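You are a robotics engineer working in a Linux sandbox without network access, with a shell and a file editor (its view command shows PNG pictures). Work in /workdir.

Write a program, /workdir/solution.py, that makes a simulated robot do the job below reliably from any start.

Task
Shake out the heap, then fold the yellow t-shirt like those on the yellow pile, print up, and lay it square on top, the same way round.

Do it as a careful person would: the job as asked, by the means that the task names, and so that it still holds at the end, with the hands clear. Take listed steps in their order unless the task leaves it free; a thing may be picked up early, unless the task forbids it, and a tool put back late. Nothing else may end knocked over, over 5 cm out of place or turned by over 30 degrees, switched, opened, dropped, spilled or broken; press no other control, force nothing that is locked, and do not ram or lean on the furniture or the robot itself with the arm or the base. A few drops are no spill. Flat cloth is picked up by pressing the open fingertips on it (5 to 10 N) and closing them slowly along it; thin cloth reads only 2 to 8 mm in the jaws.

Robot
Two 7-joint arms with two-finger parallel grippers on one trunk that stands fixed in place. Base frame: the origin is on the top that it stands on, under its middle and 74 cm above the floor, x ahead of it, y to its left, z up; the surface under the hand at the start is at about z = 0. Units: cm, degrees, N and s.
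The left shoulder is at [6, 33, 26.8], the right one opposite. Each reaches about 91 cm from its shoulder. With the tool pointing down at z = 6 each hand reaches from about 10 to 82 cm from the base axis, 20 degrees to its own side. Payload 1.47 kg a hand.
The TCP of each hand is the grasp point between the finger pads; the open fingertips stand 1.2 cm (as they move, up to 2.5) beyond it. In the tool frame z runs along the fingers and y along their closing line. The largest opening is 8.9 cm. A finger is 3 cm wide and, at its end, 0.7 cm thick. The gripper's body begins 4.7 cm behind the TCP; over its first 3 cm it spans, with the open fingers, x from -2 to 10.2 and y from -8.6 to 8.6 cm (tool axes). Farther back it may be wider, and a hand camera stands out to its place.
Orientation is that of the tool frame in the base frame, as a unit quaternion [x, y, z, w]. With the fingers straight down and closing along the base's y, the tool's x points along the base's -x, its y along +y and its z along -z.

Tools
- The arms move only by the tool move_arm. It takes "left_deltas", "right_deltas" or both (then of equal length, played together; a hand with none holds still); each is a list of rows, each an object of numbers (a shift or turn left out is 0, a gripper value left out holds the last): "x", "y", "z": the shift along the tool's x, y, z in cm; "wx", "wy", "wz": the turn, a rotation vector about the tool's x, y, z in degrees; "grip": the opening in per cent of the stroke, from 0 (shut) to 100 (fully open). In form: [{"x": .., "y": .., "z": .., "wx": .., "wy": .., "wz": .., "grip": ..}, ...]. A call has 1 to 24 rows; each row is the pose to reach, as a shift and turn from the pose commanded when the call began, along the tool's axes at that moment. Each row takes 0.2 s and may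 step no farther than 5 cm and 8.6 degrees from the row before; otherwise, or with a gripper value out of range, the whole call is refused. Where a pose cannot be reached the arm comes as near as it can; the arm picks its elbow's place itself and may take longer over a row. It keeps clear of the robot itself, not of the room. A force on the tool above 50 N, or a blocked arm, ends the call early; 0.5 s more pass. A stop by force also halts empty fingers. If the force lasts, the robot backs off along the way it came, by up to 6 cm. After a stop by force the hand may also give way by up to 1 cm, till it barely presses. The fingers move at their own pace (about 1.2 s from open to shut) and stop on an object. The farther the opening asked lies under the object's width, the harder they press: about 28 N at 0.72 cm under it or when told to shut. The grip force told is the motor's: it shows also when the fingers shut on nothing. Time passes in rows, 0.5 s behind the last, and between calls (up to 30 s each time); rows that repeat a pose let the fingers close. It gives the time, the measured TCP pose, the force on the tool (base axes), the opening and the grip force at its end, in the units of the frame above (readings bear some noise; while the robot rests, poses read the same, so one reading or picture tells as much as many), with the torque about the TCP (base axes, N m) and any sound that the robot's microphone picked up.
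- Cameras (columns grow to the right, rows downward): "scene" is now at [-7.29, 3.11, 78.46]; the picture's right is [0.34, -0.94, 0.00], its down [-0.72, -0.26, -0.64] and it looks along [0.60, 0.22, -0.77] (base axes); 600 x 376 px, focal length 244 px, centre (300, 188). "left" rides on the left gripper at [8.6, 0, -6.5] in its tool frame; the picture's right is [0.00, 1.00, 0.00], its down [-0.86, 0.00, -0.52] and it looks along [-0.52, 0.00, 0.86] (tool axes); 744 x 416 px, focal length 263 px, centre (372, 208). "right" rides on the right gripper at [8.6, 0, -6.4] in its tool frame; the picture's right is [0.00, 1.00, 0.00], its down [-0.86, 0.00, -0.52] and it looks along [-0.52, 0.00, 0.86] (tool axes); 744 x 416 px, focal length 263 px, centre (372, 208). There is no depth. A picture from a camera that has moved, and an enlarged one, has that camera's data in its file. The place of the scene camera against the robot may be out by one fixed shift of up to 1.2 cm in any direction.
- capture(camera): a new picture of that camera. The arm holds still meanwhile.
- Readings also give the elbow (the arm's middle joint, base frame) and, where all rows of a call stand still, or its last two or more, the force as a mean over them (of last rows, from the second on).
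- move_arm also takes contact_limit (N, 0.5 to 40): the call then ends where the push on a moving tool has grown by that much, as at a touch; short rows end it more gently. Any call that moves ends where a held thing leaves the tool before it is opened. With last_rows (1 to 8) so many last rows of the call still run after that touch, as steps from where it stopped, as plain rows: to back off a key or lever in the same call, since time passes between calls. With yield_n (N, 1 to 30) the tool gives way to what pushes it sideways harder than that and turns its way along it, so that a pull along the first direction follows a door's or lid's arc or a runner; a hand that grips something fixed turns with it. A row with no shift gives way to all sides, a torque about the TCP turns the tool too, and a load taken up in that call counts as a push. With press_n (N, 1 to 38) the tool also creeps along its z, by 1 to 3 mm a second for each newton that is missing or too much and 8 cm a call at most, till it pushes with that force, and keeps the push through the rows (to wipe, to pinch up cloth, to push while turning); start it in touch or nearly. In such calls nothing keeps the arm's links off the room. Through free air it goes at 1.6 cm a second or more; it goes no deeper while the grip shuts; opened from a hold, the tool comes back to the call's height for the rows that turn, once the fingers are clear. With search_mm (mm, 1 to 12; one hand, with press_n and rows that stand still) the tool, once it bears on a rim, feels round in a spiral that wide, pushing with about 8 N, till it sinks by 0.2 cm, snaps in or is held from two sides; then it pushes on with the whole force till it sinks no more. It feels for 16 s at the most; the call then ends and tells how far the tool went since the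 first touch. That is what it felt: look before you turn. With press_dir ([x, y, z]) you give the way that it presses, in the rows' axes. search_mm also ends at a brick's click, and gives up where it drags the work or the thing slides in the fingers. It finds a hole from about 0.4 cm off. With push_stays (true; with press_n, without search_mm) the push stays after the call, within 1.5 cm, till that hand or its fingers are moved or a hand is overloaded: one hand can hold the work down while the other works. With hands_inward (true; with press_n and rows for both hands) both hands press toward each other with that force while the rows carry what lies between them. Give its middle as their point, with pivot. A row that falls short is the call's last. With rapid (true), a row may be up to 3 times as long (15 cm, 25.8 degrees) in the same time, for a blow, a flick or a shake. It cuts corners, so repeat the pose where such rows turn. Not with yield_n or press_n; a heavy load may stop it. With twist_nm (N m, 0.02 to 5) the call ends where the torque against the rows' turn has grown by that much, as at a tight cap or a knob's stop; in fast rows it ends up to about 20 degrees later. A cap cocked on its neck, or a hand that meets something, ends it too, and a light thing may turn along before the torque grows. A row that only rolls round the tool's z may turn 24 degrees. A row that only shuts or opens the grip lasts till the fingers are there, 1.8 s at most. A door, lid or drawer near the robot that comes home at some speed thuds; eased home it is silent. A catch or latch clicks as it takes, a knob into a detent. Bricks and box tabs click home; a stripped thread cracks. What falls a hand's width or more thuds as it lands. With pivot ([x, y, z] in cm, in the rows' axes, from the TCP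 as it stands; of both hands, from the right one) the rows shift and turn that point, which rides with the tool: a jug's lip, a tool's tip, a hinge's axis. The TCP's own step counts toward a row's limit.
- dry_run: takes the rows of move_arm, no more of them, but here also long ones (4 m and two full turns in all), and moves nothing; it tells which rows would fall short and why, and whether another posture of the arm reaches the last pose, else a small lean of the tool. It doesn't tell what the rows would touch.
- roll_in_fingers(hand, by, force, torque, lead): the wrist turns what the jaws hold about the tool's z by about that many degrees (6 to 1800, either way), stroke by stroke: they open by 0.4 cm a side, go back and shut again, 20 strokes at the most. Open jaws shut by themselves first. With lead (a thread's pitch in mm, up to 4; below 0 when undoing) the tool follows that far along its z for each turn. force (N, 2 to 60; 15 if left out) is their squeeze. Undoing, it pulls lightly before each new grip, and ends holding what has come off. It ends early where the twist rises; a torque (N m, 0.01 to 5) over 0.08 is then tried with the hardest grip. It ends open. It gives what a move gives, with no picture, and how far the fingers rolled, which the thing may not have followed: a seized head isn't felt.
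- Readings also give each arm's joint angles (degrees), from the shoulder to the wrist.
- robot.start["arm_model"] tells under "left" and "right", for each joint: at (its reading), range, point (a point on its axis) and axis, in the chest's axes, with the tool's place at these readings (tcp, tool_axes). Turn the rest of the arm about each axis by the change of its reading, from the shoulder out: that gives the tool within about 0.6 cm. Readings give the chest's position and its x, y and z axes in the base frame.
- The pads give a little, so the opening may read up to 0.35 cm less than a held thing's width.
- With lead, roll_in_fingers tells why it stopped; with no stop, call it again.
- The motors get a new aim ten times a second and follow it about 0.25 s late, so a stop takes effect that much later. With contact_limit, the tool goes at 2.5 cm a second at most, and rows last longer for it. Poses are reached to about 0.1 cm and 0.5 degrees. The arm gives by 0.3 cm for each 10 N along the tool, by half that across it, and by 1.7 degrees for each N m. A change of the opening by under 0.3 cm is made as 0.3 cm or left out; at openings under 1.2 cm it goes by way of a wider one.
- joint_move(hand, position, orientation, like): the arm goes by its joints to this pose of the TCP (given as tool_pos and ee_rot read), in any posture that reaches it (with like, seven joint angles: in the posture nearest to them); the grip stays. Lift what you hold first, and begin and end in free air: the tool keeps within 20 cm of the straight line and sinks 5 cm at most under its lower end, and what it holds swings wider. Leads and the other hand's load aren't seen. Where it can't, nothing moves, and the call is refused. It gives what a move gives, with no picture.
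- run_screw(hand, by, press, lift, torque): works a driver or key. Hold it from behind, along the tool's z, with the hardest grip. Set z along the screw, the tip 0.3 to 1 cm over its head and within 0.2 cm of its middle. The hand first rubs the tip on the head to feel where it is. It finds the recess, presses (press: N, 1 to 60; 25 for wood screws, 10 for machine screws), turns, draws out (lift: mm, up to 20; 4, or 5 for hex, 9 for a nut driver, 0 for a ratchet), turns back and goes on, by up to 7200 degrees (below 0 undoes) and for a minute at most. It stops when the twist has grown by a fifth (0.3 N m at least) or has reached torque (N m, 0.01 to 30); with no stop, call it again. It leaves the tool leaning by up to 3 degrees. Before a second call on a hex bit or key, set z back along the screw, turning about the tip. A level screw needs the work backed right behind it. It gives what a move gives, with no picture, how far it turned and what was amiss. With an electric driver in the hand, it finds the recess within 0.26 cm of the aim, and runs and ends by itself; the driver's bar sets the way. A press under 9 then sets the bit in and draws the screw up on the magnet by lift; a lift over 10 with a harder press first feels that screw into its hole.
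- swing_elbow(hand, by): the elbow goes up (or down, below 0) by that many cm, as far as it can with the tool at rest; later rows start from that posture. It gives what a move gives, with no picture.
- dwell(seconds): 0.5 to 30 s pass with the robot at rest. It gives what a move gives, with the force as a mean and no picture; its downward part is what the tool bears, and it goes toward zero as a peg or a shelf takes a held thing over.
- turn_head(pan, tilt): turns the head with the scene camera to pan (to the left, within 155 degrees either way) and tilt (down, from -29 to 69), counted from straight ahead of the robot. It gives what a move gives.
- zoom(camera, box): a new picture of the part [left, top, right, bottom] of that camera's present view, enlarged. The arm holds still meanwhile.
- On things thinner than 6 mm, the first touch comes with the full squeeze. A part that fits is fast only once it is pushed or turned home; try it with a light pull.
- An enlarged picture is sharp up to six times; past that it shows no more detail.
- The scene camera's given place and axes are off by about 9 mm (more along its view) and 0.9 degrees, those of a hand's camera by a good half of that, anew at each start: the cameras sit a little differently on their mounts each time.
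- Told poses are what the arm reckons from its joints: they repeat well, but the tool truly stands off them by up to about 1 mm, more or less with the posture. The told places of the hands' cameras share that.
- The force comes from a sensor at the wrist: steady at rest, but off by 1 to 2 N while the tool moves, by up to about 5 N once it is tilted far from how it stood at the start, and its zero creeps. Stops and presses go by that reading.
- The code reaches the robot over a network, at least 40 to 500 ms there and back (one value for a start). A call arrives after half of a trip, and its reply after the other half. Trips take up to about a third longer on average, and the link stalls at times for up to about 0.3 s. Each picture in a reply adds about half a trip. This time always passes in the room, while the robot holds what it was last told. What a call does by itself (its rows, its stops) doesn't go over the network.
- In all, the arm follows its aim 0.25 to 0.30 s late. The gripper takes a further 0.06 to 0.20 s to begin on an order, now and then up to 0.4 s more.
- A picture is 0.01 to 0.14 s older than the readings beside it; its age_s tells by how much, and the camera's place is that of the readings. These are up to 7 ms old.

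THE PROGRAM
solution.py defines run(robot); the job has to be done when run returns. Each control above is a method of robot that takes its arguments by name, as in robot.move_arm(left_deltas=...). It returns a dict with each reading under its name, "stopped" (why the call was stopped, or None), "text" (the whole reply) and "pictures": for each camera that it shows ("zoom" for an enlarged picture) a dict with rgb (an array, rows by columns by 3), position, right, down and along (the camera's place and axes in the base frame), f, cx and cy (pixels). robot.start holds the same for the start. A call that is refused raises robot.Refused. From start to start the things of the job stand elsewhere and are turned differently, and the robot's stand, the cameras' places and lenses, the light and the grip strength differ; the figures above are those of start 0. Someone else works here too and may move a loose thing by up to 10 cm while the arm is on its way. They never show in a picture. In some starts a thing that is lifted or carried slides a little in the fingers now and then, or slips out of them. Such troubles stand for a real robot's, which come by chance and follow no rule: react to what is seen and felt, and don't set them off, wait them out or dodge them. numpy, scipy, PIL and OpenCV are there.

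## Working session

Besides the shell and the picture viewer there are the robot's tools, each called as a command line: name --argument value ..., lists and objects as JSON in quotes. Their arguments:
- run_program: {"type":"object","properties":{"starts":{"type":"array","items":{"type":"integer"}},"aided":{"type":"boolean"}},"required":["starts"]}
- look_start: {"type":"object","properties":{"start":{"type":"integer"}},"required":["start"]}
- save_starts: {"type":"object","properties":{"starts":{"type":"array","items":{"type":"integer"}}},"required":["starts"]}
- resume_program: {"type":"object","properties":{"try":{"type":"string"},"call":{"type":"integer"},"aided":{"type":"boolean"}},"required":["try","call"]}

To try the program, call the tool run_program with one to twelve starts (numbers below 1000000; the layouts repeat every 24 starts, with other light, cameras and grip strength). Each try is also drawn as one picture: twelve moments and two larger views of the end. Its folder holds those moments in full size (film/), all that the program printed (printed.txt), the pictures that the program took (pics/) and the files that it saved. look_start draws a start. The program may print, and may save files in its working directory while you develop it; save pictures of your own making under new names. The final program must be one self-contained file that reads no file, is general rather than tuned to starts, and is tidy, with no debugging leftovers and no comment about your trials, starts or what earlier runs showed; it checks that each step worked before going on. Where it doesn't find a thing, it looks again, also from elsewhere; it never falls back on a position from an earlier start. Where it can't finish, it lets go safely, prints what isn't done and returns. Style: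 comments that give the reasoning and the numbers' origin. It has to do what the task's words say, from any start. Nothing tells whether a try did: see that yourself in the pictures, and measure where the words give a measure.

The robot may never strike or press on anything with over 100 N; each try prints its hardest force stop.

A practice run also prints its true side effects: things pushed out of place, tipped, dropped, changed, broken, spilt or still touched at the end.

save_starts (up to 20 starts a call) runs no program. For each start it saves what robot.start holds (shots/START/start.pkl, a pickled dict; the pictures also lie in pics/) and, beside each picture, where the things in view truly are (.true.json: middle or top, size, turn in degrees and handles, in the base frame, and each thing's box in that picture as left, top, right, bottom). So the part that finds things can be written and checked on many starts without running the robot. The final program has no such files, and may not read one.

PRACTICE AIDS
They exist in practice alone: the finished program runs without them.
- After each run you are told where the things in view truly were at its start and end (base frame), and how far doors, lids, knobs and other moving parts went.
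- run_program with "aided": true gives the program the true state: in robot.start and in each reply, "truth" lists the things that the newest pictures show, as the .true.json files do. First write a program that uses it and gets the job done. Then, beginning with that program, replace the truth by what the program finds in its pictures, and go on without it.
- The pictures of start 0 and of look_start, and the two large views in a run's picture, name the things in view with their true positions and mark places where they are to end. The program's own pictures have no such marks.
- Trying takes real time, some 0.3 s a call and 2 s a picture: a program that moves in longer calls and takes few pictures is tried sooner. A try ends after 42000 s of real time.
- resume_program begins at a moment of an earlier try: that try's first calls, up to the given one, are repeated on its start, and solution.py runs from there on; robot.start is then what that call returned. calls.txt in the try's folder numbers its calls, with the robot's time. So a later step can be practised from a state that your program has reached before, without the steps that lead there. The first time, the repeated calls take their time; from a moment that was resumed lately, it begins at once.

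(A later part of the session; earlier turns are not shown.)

```bash
cd /workdir; cat src/y_log.py src/z15.py src/z16.py; cat work/mock.py work/all.sh work/why.sh
```

```text
# ================================================================ trial harness (not part of the final program)
import pickle, time, traceback, json
HEAPS = [(51.2,29.5),(43.6,-3.6),(51.6,27.2),(43.6,5.2),(48.1,-4.7),(45.8,15.9),(46.5,0.1),(47.3,28.1),(47.4,11.3),(48.8,0.5),(46.3,-3.6),(52.1,34.9),
         (44.3,8.7),(37.4,29.2),(47.9,12.3),(43.1,-6.6),(38.4,22.8),(41.3,20.7),(47.0,16.0),(45.9,18.8),(39.7,24.8),(44.4,-4.0),(47.5,19.0),(37.8,2.5)]
class T:
    truth = {}; n = 0; k = 0; t0 = time.time(); tag = ''; job = None
def log(*a):
    with open('log.txt', 'a') as f: print(*[np.round(x, 1).tolist() if isinstance(x, (np.ndarray, float, np.floating)) else x for x in a], file=f)
def note_truth(r):
    by = {}
    for t in r.get('truth') or []: by.setdefault(t['name'], []).append(t)
    T.truth.update(by); return by
def shirt_truth(): return T.truth['yellow t-shirt'][0]
_call = Arms.call
def call(self, control, **a):
    try: r = _call(self, control, **a)
    except Exception as e:
        log('REFUSED', control, repr(e)[:300]); raise
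    T.n += 1; by = note_truth(r); L = self.last
    if control in ('capture', 'zoom'):
        name = a['camera'] if control == 'capture' else 'zoom'
        p = dict(r['pictures'][name]); T.k += 1
        p['jpg'] = cv2.imencode('.jpg', p.pop('rgb')[..., ::-1], [1, 96, cv2.IMWRITE_JPEG_SAMPLING_FACTOR, cv2.IMWRITE_JPEG_SAMPLING_FACTOR_444])[1].tobytes()
        p.update(truth=by, call=T.n, reading={k: v for k, v in L.items() if k not in ('pictures', 'text', 'truth', 'arm_model')})
        pickle.dump(p, open(f'p{T.k:03d}_{T.tag}_{name}.pkl', 'wb'))
        t = by.get('yellow t-shirt')
        log(f'[{T.n}] pic {T.k} {name}', *( ['TRUE', t[0].get('own_corners'), t[0].get('neck'), str(t[0].get('lies_open')), t[0].get('top_z')] if t else []))
    elif control != 'dry_run':
        out = [f"[{T.n} t={L['clock']} r={time.time()-T.t0:.0f}] {control[:4]}", {k: (np.round(v).astype(int).tolist() if k == 'like' else v) for k, v in a.items() if 'deltas' not in k and k not in ('position', 'orientation', 'hand')} or '']
        for h in HANDS:
            if h + '_deltas' in a or a.get('hand') == h:
                p = self.pose(h); e = links(h, elbow_up(h, p))[0][3]
                out += [h[0].upper(), len(a.get(h + '_deltas', [])), p, 'w', L[h + '_gripper_width'], 'F', L[h + '_force'], 'el', int(norm(self.reading(h, 'elbow') - e)), 'c', float(self.room.clearance(h, p, self.joints(h))), 'j', np.round(self.reading(h, 'joint angles')).astype(int)]
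        log(*out, 'STOPPED ' + str(r['stopped']) if r.get('stopped') else '')
    return r
Arms.call = call
def traced(cls, name, show=None):
    f = getattr(cls, name)
    def g(self, *a, **k):
        old, T.tag = T.tag, (name if name not in ('look', 'take', 'correction', 'look_down', 'measure_packet', 'trail', 'spread', 'fold_once') else T.tag + '-' + name[:4]); log('>>', name); t = time.process_time()
        try: r = f(self, *a, **k)
        except Trouble as e:
            log('<< TROUBLE', name, e); raise
        finally: T.tag = old
        if show: log('<<', name, *show(r), 'cpu', time.process_time() - t)
        return r
    setattr(cls, name, g)
def layout_of(robot):
    note_truth(robot.start)
    if 'yellow t-shirt' in T.truth: c = shirt_truth()['centre'][:2]
    else: c = None
    return None if c is None else int(np.argmin(norm(np.array(HEAPS) - c)))
_need = need
def need(c):
    if c < 2: log('   need', float(c))
    T.needs.append(round(float(c), 1)); _need(c)
T.needs = []
_realign = realign
def realign(patch, picture, point, near):
    r = _realign(patch, picture, point, near); log('   realign', point, r[0], round(float(r[1]), 3)); return r
def peek(self, tag):
    old, T.tag = T.tag, tag
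    try:
        h = RIGHT; p = self.arms.pose(h)
        self.picture(h)
        pic = self.scene(float(np.clip(np.round(heading(p[:2]) / 20) * 20, -150, 150)) if tag != 'lifted' else 0, 58)
        c = project(pic, p[:3] - (0, 0, 0 if tag == 'laid' else 10))
        box = np.clip(np.r_[c - (110, 70), c + (110, 70)], 0, (600, 376, 600, 376)).astype(int)
        if box[2] - box[0] > 30 and box[3] - box[1] > 30: self.arms.call('zoom', camera='scene', box=box.tolist())
    finally: T.tag = old
Job.peek = peek
for n in ('survey', 'look', 'take', 'shake_out', 'trail', 'spread', 'fold_once', 'fold_side', 'fold_across', 'stack', 'recover', 'look_down', 'by_hem', 'by_sleeves', 'by_diagonal', 'fetch', 'set_down'): traced(Job, n)
traced(Job, 'best_carry', lambda r: [r[LEFT][[0, -1]], r[RIGHT][[0, -1]]])
traced(Job, 'measure_packet', lambda p: [p.origin, float(p.angle), p.width, p.length, round(p.fill, 3), 'print', p.local(np.median(p.patch.printed(), 0))])
traced(Arms, 'joint_plan', lambda r: [float(r[0]), len(r[1])])
_foldable = Job.foldable
def foldable(self, s):
    r = _foldable(self, s)
    if s.misfit < 0.95 or r: log('   FACE', s.origin, float(s.angle), 'mis', round(s.misfit, 2), 'open', s.open_sides, 'neck', s.neck, 'gap', s.gaps.max(), s.flaw, r, *[np.array([s.patch.rim_from(s, vec(0, y), vec(k, 0))[0] for y in (3, 12, 21, 30, 38)]) for k in (-1, 1)])
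    return r
Job.foldable = foldable
_further, _shake_out, _recover = Job.open_further, Job.shake_out, Job.recover
def open_further(self, *a):
    if self.arms.last['clock'] > 305: raise RuntimeError('too long')
    return _further(self, *a)
def shake_out(self, *a):
    if self.arms.last['clock'] > 235: raise RuntimeError('too long')
    return _shake_out(self, *a)
def recover(self):
    T.fails = getattr(T, 'fails', 0) + 1
    if T.fails > 4: raise RuntimeError('too many troubles')
    _recover(self)
Job.open_further, Job.shake_out, Job.recover = open_further, shake_out, recover
def result(job, tag):
    T.tag = tag; near = job.look_down(RIGHT, job.pile.origin, 5.5, 38); job.peek(tag)
    t, p = shirt_truth(), max(T.truth['folded yellow t-shirt'], key=lambda t: t['centre'][2]); f = Frame(p['centre'][:2], p['yaw'] + 90)
    log('RESULT', tag, 'corners', f.local(np.array(t['corners'])), 'own', f.local(np.array(t['own_corners'])), 'neck', f.local(np.array(t['neck'])), 'top', t['top_z'], 'open', t['lies_open'], 'pile err', f.local(job.pile.origin), float(wrap(job.pile.angle - f.angle)))
    print(tag, 'top', t['top_z'])
    return near
def smooth(job, y, force, wide):
    arms, h, pile = job.arms, RIGHT, job.pile; T.tag = 'smooth'
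    ways = ways_to_work(job.room, h, pile.world([(0, y, PILE_TOP + TIP + 1), (0, y, PILE_TOP + TIP + 1)]), pile.angle + 90, 15)
    best = np.argmax(merit(ways.rooms) - ways.costs); need(ways.rooms[best]); p = ways.paths[best, 0]
    arms.travel({h: raised(p, 8)}); arms.follow({h: [raised(p, 3), raised(p, 0.6)]}, 2.5, grips={h: 50})
    for _ in range(3):
        arms.call('move_arm', press_n=force, right_deltas=[{}] * 3)
        if arms.reading(h, 'force')[2] > force / 2: break
    arms.call('move_arm', press_n=force, right_deltas=[{'z': 0.015 * (wide - 50) * t * t, 'grip': 50 + (wide - 50) * t} for t in (0.25, 0.5, 0.75, 1.0, 1.0)])
    job.peek('smoothing'); arms.let_go([h], wide)
VARIANTS = {  # layout: settings
    0:  dict(direct=True, bite_opening=45, overhang=2.0, sweep=1.5),
    2:  dict(direct=True, bite_opening=70, overhang=2.0, sweep=1.5),
    7:  dict(direct=True, bite_opening=100, overhang=2.0, sweep=1.5, roll=30),
    6:  dict(direct=True, bite_opening=45, overhang=5.0, sweep=0.0, roll=30),
    9:  dict(direct=True, bite_opening=70, overhang=0.0, sweep=2.2, lay_step=4.5),
    14: dict(direct=True, bite_opening=100, overhang=5.0, sweep=1.5),
    11: dict(bite_opening=45, overhang=2.0, sweep=1.5, half_stretch=0.0),
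    16: dict(bite_opening=35, overhang=5.0, sweep=0.0, half_stretch=0.0),
    19: dict(bite_opening=65, overhang=5.0, sweep=1.5),
    10: dict(bite_opening=45, overhang=2.0, sweep=2.2, roll=30),
    21: dict(bite_opening=35, overhang=2.0, sweep=1.5, lay_step=4.5),
    23: dict(bite_opening=65, overhang=5.0, sweep=0.0, roll=30, half_stretch=0.0),
}
def run(robot):
    s = layout_of(robot)
    for k, v in VARIANTS.get(s, {}).items(): setattr(Style, k, v)
    log('layout', s, VARIANTS.get(s)); T.job = job = Job(robot)
    _survey = job.survey
    def survey():
        _survey(); log('room', job.room.angle, job.room.low, job.room.high); log('pile truth', T.truth.get('folded yellow t-shirt'))
        log('places', [(round(float(w), 1), int(f.angle), f.world((0, 21)).round().tolist()) for w, f in job.flat_places])
    job.survey = survey
    try:
        job.work(); log('DONE', job.done); result(job, 'end')
        if job.arms.last['clock'] < 385:
            smooth(job, 7.0, (3, 5)[s % 2], (80, 95)[s % 3 > 0]); result(job, 'end2')
        if job.arms.last['clock'] < 330:
            job.arms.park(); job.fetch(job.look()); T.tag = 'fetched'; job.look()
    except Exception as e:
        log(traceback.format_exc()); print('failed:', repr(e)[:100])
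        try: T.tag = 'fail'; job.scene(0, 58)
        except Exception: pass
    print(*job.done); log('NEEDS', sorted(T.needs)[:6])
for n in ('survey', 'look', 'take', 'shake_out', 'trail', 'spread', 'fold_once', 'fold_side', 'fold_across', 'move_packet', 'respread', 'recover', 'look_down', 'by_hem', 'by_sleeves', 'by_diagonal', 'fetch', 'set_down'): traced(Job, n)
traced(Job, 'best_carry', lambda r: [r[LEFT][[0, -1]], r[RIGHT][[0, -1]]])
traced(Job, 'measure_packet', lambda p: [p.origin, float(p.angle), p.width, p.length, round(p.fill, 3), 'print', p.local(np.median(p.patch.printed(), 0)), 'widths', np.ptp(p.sides, axis=1), 'top', shirt_truth()['top_z']])
traced(Arms, 'joint_plan', lambda r: [float(r[0]), len(r[1])])
_foldable = Job.foldable
def foldable(self, s):
    r = _foldable(self, s)
    if s.misfit < 0.95 or r: log('   FACE', s.origin, float(s.angle), 'mis', round(s.misfit, 2), 'open', s.open_sides, 'neck', s.neck, 'gap', s.gaps.max(), s.flaw, r, *[np.array([s.patch.rim_from(s, vec(0, y), vec(k, 0))[0] for y in (3, 12, 21, 30, 38)]) for k in (-1, 1)])
    return r
Job.foldable = foldable
def hours(): return (time.time() - T.t0) / 3600 if not hasattr(T.job.arms.robot, 'swings') else T.job.arms.last['clock'] / 150
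_further, _shake_out, _recover = Job.open_further, Job.shake_out, Job.recover
def open_further(self, *a):
    if hours() > 2.7: raise RuntimeError('too long')
    return _further(self, *a)
def shake_out(self, *a):
    if hours() > 2.3: raise RuntimeError('too long')
    return _shake_out(self, *a)
def recover(self):
    T.fails = getattr(T, 'fails', 0) + 1
    if T.fails > 5: raise RuntimeError('too many troubles')
    _recover(self)
Job.open_further, Job.shake_out, Job.recover = open_further, shake_out, recover
def peek(self, tag):
    old, T.tag = T.tag, tag
    try:
        p = self.arms.pose(RIGHT); self.picture(RIGHT)
        if tag == 'gripped': return
        pan = float(np.clip(np.round(heading(p[:2]) / 20) * 20, -150, 150))
        pic = self.scene(*((pan, 58) if abs(pan) > 30 else (0, 58)))
        c = project(pic, p[:3] - (0, 0, 11))
        box = np.clip(np.r_[c - (100, 63), c + (100, 63)], 0, (600, 376, 600, 376)).astype(int)
        if box[2] - box[0] > 30 and box[3] - box[1] > 30: self.arms.call('zoom', camera='scene', box=box.tolist())
    finally: T.tag = old
Job.peek = peek
def result(job):
    T.tag = 'end'; job.look_down(RIGHT, job.pile.origin, 5.5, 38)
    t, p = shirt_truth(), max(T.truth['folded yellow t-shirt'], key=lambda t: t['centre'][2]); f = Frame(p['centre'][:2], p['yaw'] + 90)
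    log('RESULT corners', f.local(np.array(t['corners'])), 'own', f.local(np.array(t['own_corners'])), 'neck', f.local(np.array(t['neck'])), 'top', t['top_z'], 'pile err', f.local(job.pile.origin), float(wrap(job.pile.angle - f.angle)))
    return round(t['top_z'] - 4.1, 1)
_carry_plan = carry_plan
def carry_plan(*a):
    p = _carry_plan(*a); T.up = p.paths[0]; return p
GRIPS = dict(flat=(0, 50, 3.2), eight=(8, 60, 3.8), slant=(22, 60, 3.5), scoop=(42, 70, 3.6), deep=(6, 80, 5.5), small=(6, 40, 2.3))
CARRIES = dict(L0=(0, 0), L45=(45, 45), L65=(65, 65), late=(0, 55), L80=(80, 80))
LAYS = dict(slow=(0.7, 2.5), fast=(0.7, 4.5), low=(0.55, 3.5))
PLANS = {  # layout: crease, tuck step, first experiments
    0:  ((8.6, 7.6), 3.0, 'P eight L45 slow,B,T scoop L45 slow,T flat L65 low,T small late slow'),
    5:  ((8.3, 8.3), 4.6, 'P scoop L45 slow,B,T eight L65 fast,T deep L45 slow,T slant late slow'),
    17: ((9.2, 7.2), 3.0, 'P slant L65 slow,B,T flat L45 slow,T eight late low,T scoop L80 slow'),
    1:  ((8.6, 7.6), 8.0, 'P eight L65 slow,B,T slant L45 fast,T small L65 slow,T deep L65 slow'),
    4:  ((8.0, 7.6), 3.0, 'P flat late slow,B,T scoop L65 slow,T eight L45 low,T slant L80 slow'),
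    12: ((8.6, 7.6), 4.6, 'P slant L45 low,B,T eight L80 slow,T scoop late fast,T flat L45 slow'),
    13: ((8.0, 7.6), 8.0, 'T eight L45 slow,T scoop L65 slow,T flat L0 slow,P eight L65 slow,B'),
    20: ((8.6, 7.6), 3.0, 'T scoop L45 slow,T eight late slow,T deep L65 slow,P flat L45 slow,B'),
    22: ((8.3, 8.3), 3.0, 'T flat L65 slow,T slant L45 low,T small L45 slow,P slant L65 fast,B'),
    3:  ((9.2, 7.2), 4.6, 'T slant L65 slow,T deep L45 fast,T eight L0 slow,P scoop L45 slow,B'),
    8:  ((8.6, 7.6), 3.0, 'T small L45 slow,T eight L80 slow,T scoop L45 low,P eight L45 slow,B'),
    15: ((8.0, 7.2), 3.0, 'T eight late slow,T flat L45 fast,T slant L65 slow,P deep L65 slow,B'),
}
def stack(job, packet):
    steps, random, home, out = T.plan.split(','), np.random.default_rng(T.layout), packet.fold, []
    def look(fn, *a):
        try: return fn(*a)
        except Trouble as e:
            log('no packet', e); raise RuntimeError('packet lost')
    try:
        for k in range(14):
            if hours() > 3.55: break
            step = steps[k].split() if k < len(steps) else ['T', *(random.choice(list(d)) for d in (GRIPS, CARRIES, LAYS))]
            if step[0] == 'B': step = ['B', 'flat', 'L65', 'slow']
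            (Style.grip_lean, Style.opening, Style.bite), (Style.up_lean, Style.lean), (Style.low, Style.lay_step) = GRIPS[step[1]], CARRIES[step[2]], LAYS[step[3]]
            log('EXPERIMENT', k, *step)
            try:
                if step[0] == 'P':
                    home = packet.fold; job.move_packet(packet.patch, packet.fold, 0.0, job.pile_fold(), PILE_TOP)
                    out.append(f'P{result(job)}'); continue
                if step[0] == 'B': job.move_packet(None, job.pile_fold(), PILE_TOP, home, 0.0)
                else: job.move_packet(packet.patch, packet.fold, 0.0, home, 0.0)
            except Trouble as e:
                log('experiment failed', e); out.append('X')
                high = job.arms.holds(RIGHT) and job.arms.pose(RIGHT)[2] > 15
                if step[0] == 'B' or (high and norm(job.arms.pose(RIGHT)[:2] - T.up[-1, :2]) > 15): raise RuntimeError(str(e))
                if high: job.arms.play(job.arms.paced({RIGHT: raised(T.up[::-1], 1.0)}, 2.5))
                job.arms.let_go([RIGHT])
                if step[0] == 'P': steps[k + 1:k + 2] = [' '.join(['P', 'eight', 'L45', 'slow']), 'B']
            T.tag = 'after'; packet = look(job.measure_packet, RIGHT, home.world((0, 11.4)), 1.5); top = shirt_truth()['top_z']; out.append(f'{step[0]}{top}')
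            if top > 4.5 and hours() < 3.55:
                try: packet = job.respread(packet); out.append(f"R{shirt_truth()['top_z']}")
                except Trouble as e:
                    log('respread failed', e); out.append('RX'); job.arms.let_go(HANDS); job.arms.park(); packet = look(job.measure_packet, RIGHT, home.world((0, 11.4)), 1.5)
    finally: print(*out)
Job.stack = stack
def run(robot):
    T.layout = s = layout_of(robot); Style.crease, Style.tuck_step, T.plan = PLANS.get(s, PLANS[0])
    log('layout', s, PLANS.get(s)); T.job = job = Job(robot)
    _survey = job.survey
    def survey():
        _survey(); log('room', job.room.angle, job.room.low, job.room.high); log('pile truth', T.truth.get('folded yellow t-shirt'))
        log('places', [(round(float(w), 1), int(f.angle), f.world((0, 21)).round().tolist()) for w, f in job.flat_places])
    job.survey = survey
    try:
        job.work(); log('DONE', job.done)
    except Exception as e:
        log(traceback.format_exc()); print('failed:', repr(e)[:100])
        try: T.tag = 'fail'; job.scene(0, 58)
        except Exception: pass
    print(*job.done); log('NEEDS', sorted(T.needs)[:6])
"""Kinematic stand-in with a scripted cloth, to find crashes and planning dead ends."""
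import sys, os, pickle, time, shutil, numpy as np, cv2
from scipy.spatial.transform import Rotation as Rot
PILES={0:(35,-41,0),1:(-30,-38,-60),2:(28,-48,10),3:(-27,-42,-20),4:(-20,-38,-45),5:(30,-55,0),6:(-32,-41,-55),7:(22,-55,10),8:(-21,-40,-20),9:(-25,-37,-45),10:(-22,-38,-40),11:(32,-48,0),
12:(-25,-35,-40),13:(16,-56,0),14:(-24,-35,-45),15:(-28,-42,-70),16:(12,-58,0),17:(12,-54,-15),18:(25,-64,0),19:(30,-55,0),20:(22,-56,0),21:(-26,-45,-35),22:(31,-50,-20),23:(-34,-41,-35)}
PILES.update({0:(34.1,-38.3,1),1:(-31.4,-39.1,-59),12:(-23.5,-36.6,-37),13:(19,-55.4,-10),15:(-27.7,-41.2,-76),17:(14.4,-61.2,-14),18:(26.1,-59.9,3),22:(32.2,-58.7,-24),3:(-26.8,-44.1,-26),4:(-18.6,-39.1,-44),5:(32.6,-60.4,16),8:(-19.8,-39.2,-30)})
PILES.update({6:(-30.3,-41.2,-58),9:(-24,-37.3,-49),10:(-20.7,-38.9,-47),14:(-24.3,-34.5,-46),21:(-26.8,-44.2,-46),23:(-31.8,-40,-30),16:(11.4,-56.7,-5),2:(30,-48,10),7:(22,-55,0),11:(32,-48,5),19:(30,-60,10),20:(24,-58,0)})
PINK={0:(58,-46),2:(58,-43),5:(58,-56),7:(54,-52),11:(58,-44),13:(45,-50),16:(45,-50),17:(47,-54),18:(60,-58),19:(60,-55),20:(55,-52),22:(58,-50)}
def al(a): return np.array([np.cos(np.radians(a)),np.sin(np.radians(a))])
def W(o,a,P): P=np.array(P,float); return o+P[...,:1]*al(a-90)+P[...,1:]*al(a)
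def hd(v): return np.degrees(np.arctan2(v[1],v[0]))
HALF=[(15,0),(15,22),(16.5,23.5),(22,31),(14,39),(5,42)]
TEE=HALF+[(-x,y) for x,y in HALF[::-1]]
def circ(c,r): return np.array([c+r*al(a) for a in range(0,360,20)])
class Refused(Exception): pass
class Mock:
    Refused=Refused
    def __init__(s,start,seed=0):
        s.rng=np.random.default_rng(seed+start); s.start=dict(pickle.load(open(f'/workdir/shots/{start}/start.pkl','rb'))); d=s.start
        s.p={h:np.array(d[h+'_tool_pos'],float) for h in('left','right')}; s.R={h:Rot.from_quat(d[h+'_ee_rot']).as_matrix() for h in s.p}
        s.q={h:np.array(d[h+'_joint angles'])*M.JOINT_SENSE[h] for h in s.p}; s.room=M.find_room(list(d['pictures'].values())); s.worst=(99,''); s.fz={h:0 for h in s.p}; s.swings=0
        s.w={h:8.9 for h in s.p}; s.held={h:False for h in s.p}; s.clock=0; s.pan,s.tilt=d['head pan, tilt']; s.f=d['pictures']['scene']['f']; s.vel={h:np.array([1.,0]) for h in s.p}
        c=np.array(M.HEAPS[start]); a=s.rng.uniform(0,360); s.pile=PILES[start]; s.pink=np.array(PINK.get(start,(-2,-62)),float)
        s.set(c,a,[(11,0),(6,6),(4,11),(-5,8),(-10,6),(-9,-5),(0,-11),(7,-7)],None); s.stage=0; s.maxstep=0; s.tr=[]
        d['truth']=s.truth()
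    def set(s,o,a,poly,green,corners=None,neck=(0,0),z=0.5):
        s.o,s.a,s.z=o,a,z; s.poly=W(o,a,poly); s.green=None if green is None else W(o,a,green)
        s.corners=W(o,a,corners if corners is not None else [(1,1),(2,2),(3,3),(4,1)]); s.neck=W(o,a,neck)
    def truth(s):
        return [dict(name='yellow t-shirt',centre=[*s.o,1],own_corners=[[*c,0.1] for c in s.corners.round(1).tolist()],neck=[*s.neck.round(1).tolist(),0.1],lies_open=0,top_z=round(s.rng.uniform(3,5),1),corners=[[*c,0.1] for c in s.corners.round(1).tolist()]),dict(name='folded yellow t-shirt',centre=[*s.pile[:2],3.1],yaw=s.pile[2]-90)]
    def reply(s,**k):
        r=dict(stopped=None,text='',clock=round(s.clock,1),pictures={},truth=s.truth())
        both=all(s.held.values()); v=s.p['left']-s.p['right']; pull=max(np.linalg.norm(v)-getattr(s,'taut',99),0)*0.8 if both else 0
        for h in s.p:
            r.update({h+'_tool_pos':s.p[h].round(2).tolist(),h+'_ee_rot':Rot.from_matrix(s.R[h]).as_quat().round(3).tolist(),h+'_force':(v/np.linalg.norm(v)*pull*(-1 if h=='left' else 1)).round(1).tolist()[:2]+[s.fz[h]],
                      h+'_gripper_width':0.35 if s.held[h] else round(s.w[h],2),h+'_elbow':M.links(h,s.q[h])[0][3].tolist(),h+'_joint angles':(s.q[h]*M.JOINT_SENSE[h]).round(1).tolist()})
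        r.update(k); return r
    def move_arm(s,left_deltas=None,right_deltas=None,rapid=False,press_n=None,press_dir=None):
        was=dict(s.held); n=0; rel={}
        for h,rows in (('left',left_deltas),('right',right_deltas)):
            if not rows: continue
            if not 1<=len(rows)<=24 or (n and n!=len(rows)): raise Refused('rows')
            n=len(rows); p0,R0=s.p[h].copy(),s.R[h].copy()
            for r in rows:
                assert all(type(v) is float for v in r.values()),r
                p=p0+R0@[r.get(c,0) for c in 'xyz']; R=R0@Rot.from_rotvec([r.get('w'+c,0) for c in 'xyz'],degrees=True).as_matrix()
                m=3 if rapid else 1; turn=np.degrees(Rot.from_matrix(s.R[h].T@R).magnitude())
                if np.linalg.norm(p-s.p[h])>5*m-0.1 or turn>8.6*m-0.1: raise Refused(f'step {np.linalg.norm(p-s.p[h])} {turn}')
                if np.linalg.norm((p-s.p[h])[:2])>1: s.vel[h]=(p-s.p[h])[:2]
                P0,P1=M.pose_of(h,s.p[h],s.R[h],s.q[h][6]),M.pose_of(h,p,R,s.q[h][6]); P1[3]=P0[3]+M.wrap(P1[3]-P0[3]); s.q[h]=M.joints_along(h,P0+np.array([[.33],[.67],[1]])*(P1-P0),s.q[h])[-1]
                s.worst=min(s.worst,(round(float(s.room.clearance(h,P1,s.q[h])),1),f'{h} {M.T.tag} {M.T.n+1}')); s.fz[h]=7 if press_n else 0
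                s.p[h],s.R[h]=p,R
                assert p[2]+2.5*R[2,2]>-0.9,('too low',p)
                if 'grip' in r:
                    if not 0<=r['grip']<=100: raise Refused('grip')
                    s.w[h]=r['grip']*0.089
                    if r['grip']>10 and s.held[h]: s.held[h]=False; rel[h]=p
            if press_n: s.p[h][2]=min(s.p[h][2]-0.1,2.7+s.z*(s.z>3)) if abs(s.R[h][2,1])<0.05 else s.p[h][2]-0.1; s.held[h]=s.w[h]<0.1; s.taut=np.linalg.norm(s.p['left']-s.p['right']); s.taut+=s.rng.uniform(0,5 if s.taut>33 else 1); s.lifted=False
            if s.held[h] and s.p[h][2]>40: s.lifted=True
        s.clock+=0.2*n+0.6+(1.2 if press_n else 0)
        one=[h for h in s.p if s.held[h]]
        if len(one)==1 and s.stage<2 and s.lifted and s.p[one[0]][2]<14:
            s.lifted=False; h=one[0]; s.set(s.p[h][:2].copy(),hd(-s.vel[h]),[(0,0),(8,20),(7,34),(s.rng.uniform(-5,5),s.rng.uniform(38,46)),(-8,30)],None)
        if len(rel)==2:
            tag=M.T.tag; o=(rel['left']+rel['right'])[:2]/2; a=hd(-s.vel['left']-s.vel['right'])+s.rng.normal(0,2); k=s.rng.choice([-1,1])
            TEE=np.r_[M.HALF_PATTERN,M.HALF_PATTERN[::-1]*(-1,1)]
            if tag.startswith(('shake_out','by_diag')):
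                A,B=M.HEM_CORNER*(k,1),M.SLEEVE_TIP*(-k,1); f=M.Frame((A+B)/2,hd(B-A)+90); L=f.local(M.PATTERN.points); L[:,1]=abs(L[:,1]); L[:,0]*=s.rng.choice([-1,1])
                im=np.zeros((400,400),np.uint8); im[tuple(np.round(L*4+200).astype(int).T)]=1; im=cv2.morphologyEx(im,cv2.MORPH_CLOSE,np.ones((3,3),np.uint8))
                c=max(cv2.findContours(im,0,1)[0],key=len)[::3,0,::-1]; s.up=s.rng.random()<0.5
                s.set(o,a,(c-200)/4,L[np.argmin(np.linalg.norm(M.PATTERN.points-M.PRINT_MIDDLE,axis=1))] if s.up else None); s.stage=3
            elif tag.startswith('by_sleeves'): s.set(o+31.5*al(a)+s.rng.normal(0,0.7,2),a+180,np.minimum(TEE,(99,33)),None); s.up=s.rng.random()<0.6
            elif tag.startswith('by_hem'): s.set(o-1.5*al(a)+s.rng.normal(0,0.7,2),a,TEE,(0,29) if s.up else None); s.stage=4; s.up=True
            elif tag.startswith('fold'):
                s.stage+=1
                if s.stage==5: s.set(s.o,s.a,np.minimum(TEE,(8.4,99)),(0,29))
                if s.stage==6: s.set(s.o,s.a,np.clip(TEE,(-8.4,-99),(8.4,99)),(0,29))
                if s.stage==7: s.set(s.o,s.a,[(9.3,21),(9.3,43),(-9.3,43),(-9.3,21)],(0,28.5),z=1.5)
        if len(rel)==1 and s.stage>=6 and M.T.tag.startswith('move_packet'):
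            p=list(rel.values())[0][:2]
            if np.linalg.norm(p-s.pile[:2])<18: s.home=(s.o,s.a); s.set(np.array(s.pile[:2],float),s.pile[2],[(9.5,10.5),(-9.5,10.5),(-9.5,-10.5),(9.5,-10.5)],(0,-3.5),z=6)
            elif s.z>3: s.set(*s.home,[(9.3,21),(9.3,43),(-9.3,43),(-9.3,21)],(0,28.5),z=1.5)
        if len(rel)==1 and M.T.tag.startswith('set_down'): s.set(list(rel.values())[0][:2],0,[(11,0),(6,6),(4,11),(-5,8),(-10,6),(-9,-5),(0,-11),(7,-7)],None); s.stage=0
        return s.reply()
    def turn_head(s,pan,tilt):
        if abs(pan)>155 or not -29<=tilt<=69: raise Refused('head')
        s.pan,s.tilt=pan,tilt; s.clock+=1.3; return s.reply()
    def dry_run(s,**k): return {}
    def dwell(s,seconds): s.clock+=seconds; return s.reply()
    def swing_elbow(s,hand,by):
        P=M.pose_of(hand,s.p[hand],s.R[hand],s.q[hand][6]); q=s.q[hand]
        for _ in range(150):
            c=M.approach(hand,q+2*np.r_[np.eye(7)[[0,2]],-np.eye(7)[[0,2]]],np.tile(P,(4,1)),3); c=c[((c>M.JOINT_RANGE[0]+3)&(c<M.JOINT_RANGE[1]-3)).all(1)]
            if not len(c): break
            z=M.links(hand,c)[0][:,3,2]
            if z.max()<M.links(hand,q)[0][3,2]+1e-3: break
            q=c[z.argmax()]
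        s.q[hand]=q; s.clock+=1.5; s.swings+=1; return s.reply()
    def joint_move(s,hand,position,orientation,like):
        q=np.array(like)*M.JOINT_SENSE[hand]; Q=s.q[hand]+np.linspace(0,1,9)[:,None]*(q-s.q[hand]); pl,fr=M.links(hand,Q); tcp=pl[:,6]+M.HAND_LENGTH*fr[:,6,:,2]
        s.worst=min(s.worst,(round(float((s.room.gaps(M.balls_of(hand,Q))-M.RADII).min()),1),f'{hand} jm {M.T.n+1}')); s.maxstep=max(s.maxstep,round(float(np.linalg.norm(tcp-np.linspace(tcp[0],tcp[-1],9),axis=1).max()),1))
        assert np.linalg.norm(tcp[-1]-position)<1.5,(tcp[-1],position); s.clock+=0.8+abs(q-s.q[hand]).max()/60; s.q[hand]=q; s.p[hand]=np.array(position); s.R[hand]=Rot.from_quat(orientation).as_matrix(); s.swings+=1; return s.reply()
    def cam(s,c):
        if c=='scene':
            a=np.r_[al(s.pan)*np.cos(np.radians(s.tilt)),-np.sin(np.radians(s.tilt))]; r=np.r_[al(s.pan-90),0]
            return dict(position=np.r_[-7.7*al(s.pan),78],right=r,down=np.cross(a,r),along=a,f=s.f,cx=300,cy=188),(600,376)
        R=s.R[c]; return dict(position=s.p[c]+R@[8.6,0,-6.5],right=R@[0,1,0],down=R@[-.857,0,-.515],along=R@[-.515,0,.857],f=263,cx=372,cy=208),(744,416)
    def draw(s,p,size):
        im=np.full((size[1],size[0],3),(125,125,118),np.uint8); u,v=np.meshgrid(np.arange(size[0])+.5,np.arange(size[1])+.5); uv=np.dstack([u,v]); im[s.room.inside(M.unproject(p,uv,0))<0]=(140,125,105); o=np.array(s.pile[:2],float); a=s.pile[2]
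        for P,z,col in [(circ(s.pink,8),1,(150,70,90)),(W(o,a,[(9.5,10.5),(-9.5,10.5),(-9.5,-10.5),(9.5,-10.5)]),4.1,(170,125,30)),(circ(W(o,a,(0,-3.5)),2.5),4.1,(50,85,55)),(s.poly,s.z,(170,125,30))]+([] if s.green is None else [(circ(s.green,2.5),s.z,(50,85,55))]):
            D=M.resample(P,0.5); D=np.c_[D,np.full(len(D),z)]; ok=(D-p['position'])@p['along']>3
            if ok.sum()>3: cv2.fillPoly(im,[np.round((M.project(p,D[ok]).clip(-5000,5000)-.5)*16).astype(np.int32)],col,shift=4)
        return dict(p,rgb=im)
    def capture(s,camera): s.clock+=0.15; return s.reply(pictures={camera:s.draw(*s.cam(camera))})
    def zoom(s,camera,box):
        p,size=s.cam(camera); assert all(type(b) is int for b in box); k=min(size[0]/(box[2]-box[0]),size[1]/(box[3]-box[1])); c=np.array([box[0]+box[2],box[1]+box[3]])/2
        p.update(f=p['f']*k,cx=(p['cx']-c[0])*k+size[0]/2,cy=(p['cy']-c[1])*k+size[1]/2); return s.reply(pictures={'zoom':s.draw(p,size)})
if __name__=='__main__':
    import importlib.util
    for start in map(int,sys.argv[1:]):
        d=f'/tmp/mock/{start}'; shutil.rmtree(d,ignore_errors=True); os.makedirs(d); os.chdir(d)
        spec=importlib.util.spec_from_file_location('sol','/workdir/solution.py'); M=importlib.util.module_from_spec(spec); spec.loader.exec_module(M)
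        t=time.time(); m=Mock(start); print('---',start); M.run(m)
        print('   clock',round(m.clock),'cpu',round(time.time()-t),'swings',m.swings,'dev',m.maxstep,'worst',m.worst)
#!/bin/bash
cd /workdir; export OMP_NUM_THREADS=1
python3 work/mock.py $(seq 0 11) > /tmp/m1.txt 2>&1 &  python3 work/mock.py $(seq 12 23) > /tmp/m2.txt 2>&1; wait
cat /tmp/m1.txt /tmp/m2.txt | grep -v "at call" | cut -c1-160 | tr '\n' '|' | sed 's/---/\n/g'
#!/bin/bash
for s in "$@"; do echo == $s; grep "^room\|FLAT\|SHIRT" /tmp/mock/$s/log.txt | cut -c1-60 | tr '\n' ' ' | cut -c1-400; echo; grep -v "pic\|realign" /tmp/mock/$s/log.txt | grep -B4 -m1 "TROUBLE" | sed 's/F \[[^]]*\]//g' | cut -c1-260; grep -A22 Traceback /tmp/mock/$s/log.txt | grep ", in " | tr '\n' ' ' | sed 's/File "[^"]*", //g'; echo; done
```

```bash
cd /workdir; grep -n -B8 -A2 "STOPPED" runs/016_start13/log.txt | sed 's/F \[[^]]*\]//g' | cut -c1-330 | head -40; echo; grep -c "join" runs/016_start*/log.txt | tr '\n' ' '; echo; grep -h REFUSED runs/01[56]_start*/log.txt | cut -c1-260 | sort | uniq -c
```

```text
361-[216 t=432.7 r=11739] move  R 15 [22.6, -56.6, 28.6, -93.0, 65.8, 2.0] w 0.2  el 3 c 5.2 j [-93, -42, -9, 161, 58, 85, -25] 
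362-[217] pic 68 right TRUE [[26.6, -51.0, 4.8], [27.9, -60.4, 4.9], [26.8, -60.4, 12.4], [28.0, -58.1, 10.5]] [31.4, -52.1, 10.3] 0.1 28.0
363-[218] pic 69 scene TRUE [[26.6, -51.0, 4.8], [27.8, -60.4, 4.9], [26.7, -60.4, 12.4], [27.9, -58.1, 10.5]] [31.6, -52.2, 10.3] 0.1 28.0
364-[219] pic 70 zoom TRUE [[26.6, -51.0, 4.8], [27.9, -60.4, 4.9], [26.8, -60.4, 12.4], [28.0, -58.2, 10.5]] [31.8, -52.3, 10.3] 0.1 28.0
365->> joint_plan
366-<< joint_plan 2.7 2 cpu 1.4
367-REFUSED joint_move Trouble('joint_move was refused: it found no way there; nothing moved')
368-[220 t=440.1 r=11926] move  R 15 [33.7, -19.5, 62.0, -54.7, 52.2, 44.1] w 0.2  el 28 c 3.4 j [-63, -67, 9, 124, 83, 105, 34] 
369:[221 t=443.0 r=12002] join {'like': [61, 14, 0, 107, 116, 14, -28]} R 0 [52.4, -1.2, 59.4, -24.5, 22.3, 62.2] w 0.2  el 0 c -2.6 j [18, -10, 2, 96, 58, 56, 28] STOPPED stopped (right hand): the force on the tool passed its limit at 264 N (the readings are from after the stop); the commanded pose is now the measured one
370-<< TROUBLE move_packet a move was stopped: stopped (right hand): the force on the tool passed its limit at 264 N (the readings are from after the stop); the commanded pose is now the measured one
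371-experiment failed a move was stopped: stopped (right hand): the force on the tool passed its limit at 264 N (the readings are from after the stop); the commanded pose is now the measured one

runs/016_start0/log.txt:15 runs/016_start1/log.txt:56 runs/016_start12/log.txt:57 runs/016_start13/log.txt:69 runs/016_start15/log.txt:71 runs/016_start17/log.txt:24 runs/016_start20/log.txt:24 runs/016_start22/log.txt:11 runs/016_start3/log.txt:67 runs/016_start4/log.txt:89 runs/016_start5/log.txt:30 runs/016_start8/log.txt:37 
      7 REFUSED joint_move Trouble('joint_move was refused: it found no way there; nothing moved')
```

```bash
cd /workdir; cat work/t48.py; python3 work/t48.py 016 move_packet 0 5 17 1 4 12 20 22 3 8 15 2>&1 | cut -c1-150 | head -90
```

```text
import re,sys
r=int(sys.argv[1])
for s in sys.argv[3:]:
    cur=None; ws=[]
    for l in list(open(f'runs/{r:03d}_start{s}/log.txt'))+['>> end']:
        if re.match(r'>> (respread|fold_across|fold_side|by_|move_packet|shake_out|stack|end|direct|carry)',l):
            if cur and re.search(sys.argv[2],cur): print(s,cur,' '.join(ws))
            cur=l.strip()[3:30]; ws=[]
        elif cur and ' w ' in l:
            m=re.findall(r'([LR]) \d+ \[([^\]]*)\] w ([\d.]+) F \[([^\]]*)\]',l)
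            for h,p,w,f in m:
                if float(w)<2.2: ws.append(f"{h}{w}@{float(p.split(',')[2]):.0f}")
0 move_packet R1.0@3 R0.8@28 R0.8@28 R0.8@28 R0.8@8
0 move_packet R0.8@7 R0.7@28 R0.7@28 R0.7@24 R0.6@3
0 move_packet R0.9@3 R0.8@29 R0.8@29 R0.8@24 R0.8@3
0 move_packet R0.6@4 R0.6@28 R0.6@29 R0.6@24 R0.6@3
0 move_packet R0.5@3 R0.5@28 R0.5@28
5 move_packet R0.5@3 R0.6@29 R0.5@29 R0.5@28 R0.5@7
5 move_packet R0.3@7 R0.3@28 R0.2@29 R0.2@24 R0.2@4
5 move_packet R0.7@4 R0.6@28 R0.6@28 R0.6@23 R0.6@3
5 move_packet R0.8@4 R0.7@27 R0.7@27 R0.7@22 R0.7@3
5 move_packet R0.7@3 R0.6@30 R0.6@30 R0.6@24 R0.6@3
17 move_packet R0.7@3 R0.6@28 R0.6@43 R0.6@28 R0.6@28 R0.6@7
17 move_packet R0.4@7 R0.4@30 R0.4@35 R0.4@38 R0.4@29 R0.4@24 R0.4@3
17 move_packet R0.5@3 R0.4@29 R0.4@29 R0.4@24 R0.4@3
1 move_packet R0.7@3 R0.6@28 R0.6@56 R0.6@55 R0.6@31 R0.6@28 R0.6@27 R0.6@7
1 move_packet R0.4@7 R0.3@28 R0.3@40 R0.3@36 R0.3@29 R0.3@29 R0.3@24 R0.3@3
1 move_packet R0.4@3 R0.4@29 R0.4@29 R0.4@24 R0.4@3
1 move_packet R0.4@3 R0.3@29 R0.3@30 R0.3@24 R0.3@3
4 move_packet R0.4@3 R0.4@30 R0.3@44 R0.3@37 R0.3@30 R0.3@28 R0.3@7
4 move_packet R0.2@7 R0.2@28 R0.2@39 R0.2@36 R0.2@31 R0.2@29 R0.2@24 R0.2@3
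4 move_packet R0.5@2 R0.4@28 R0.4@28 R0.4@23 R0.4@4
4 move_packet R0.4@4 R0.3@28 R0.3@29 R0.3@24 R0.3@3
12 move_packet R0.8@3 R0.7@28 R0.6@34 R0.6@37 R0.6@29 R0.6@28 R0.6@7
12 move_packet R0.7@7 R0.6@28 R0.5@41 R0.5@34 R0.5@27 R0.5@29 R0.5@24 R0.5@3
12 move_packet R0.8@3 R0.7@28 R0.7@28 R0.7@22 R0.7@3
12 move_packet R0.4@2 R0.4@29 R0.4@30 R0.4@24 R0.4@4
20 move_packet R0.6@2 R0.6@29 R0.6@29 R0.6@24 R0.6@4
20 move_packet R0.8@3 R0.7@29 R0.7@30 R0.6@24 R0.6@4
20 move_packet R0.8@3 R0.7@26 R0.7@39 R0.7@26 R0.7@21 R0.7@3
20 move_packet R0.6@3 R0.5@29 R0.4@30 R0.4@28 R0.4@7
22 move_packet R0.6@3 R0.5@28 R0.5@29 R0.5@24 R0.5@3
3 move_packet R0.7@3 R0.6@29 R0.6@28 R0.6@23 R0.6@4
3 move_packet R0.8@3 R0.6@26 R0.6@27 R0.6@22 R0.6@3
3 move_packet R0.6@3 R0.6@29 R0.6@30 R0.6@24 R0.6@4
3 move_packet 
3 move_packet R0.8@3 R0.7@28 R0.7@58 R0.6@51 R0.6@29 R0.6@28 R0.6@7
8 move_packet R0.5@3 R0.3@30 R0.3@30 R0.3@25 R0.3@3
8 move_packet R0.2@3 R0.2@28 R0.2@27 R0.2@22 R0.2@3
15 move_packet R0.7@3 R0.6@29 R0.6@30 R0.6@23 R0.6@3
15 move_packet R0.5@3 R0.4@29 R0.4@29 R0.4@24 R0.4@3
15 move_packet R0.6@3 R0.5@28 R0.5@28 R0.5@23 R0.5@3
15 move_packet R1.0@3 R0.8@26 R0.8@49 R0.8@56 R0.8@26 R0.8@26 R0.8@25 R0.8@7
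```

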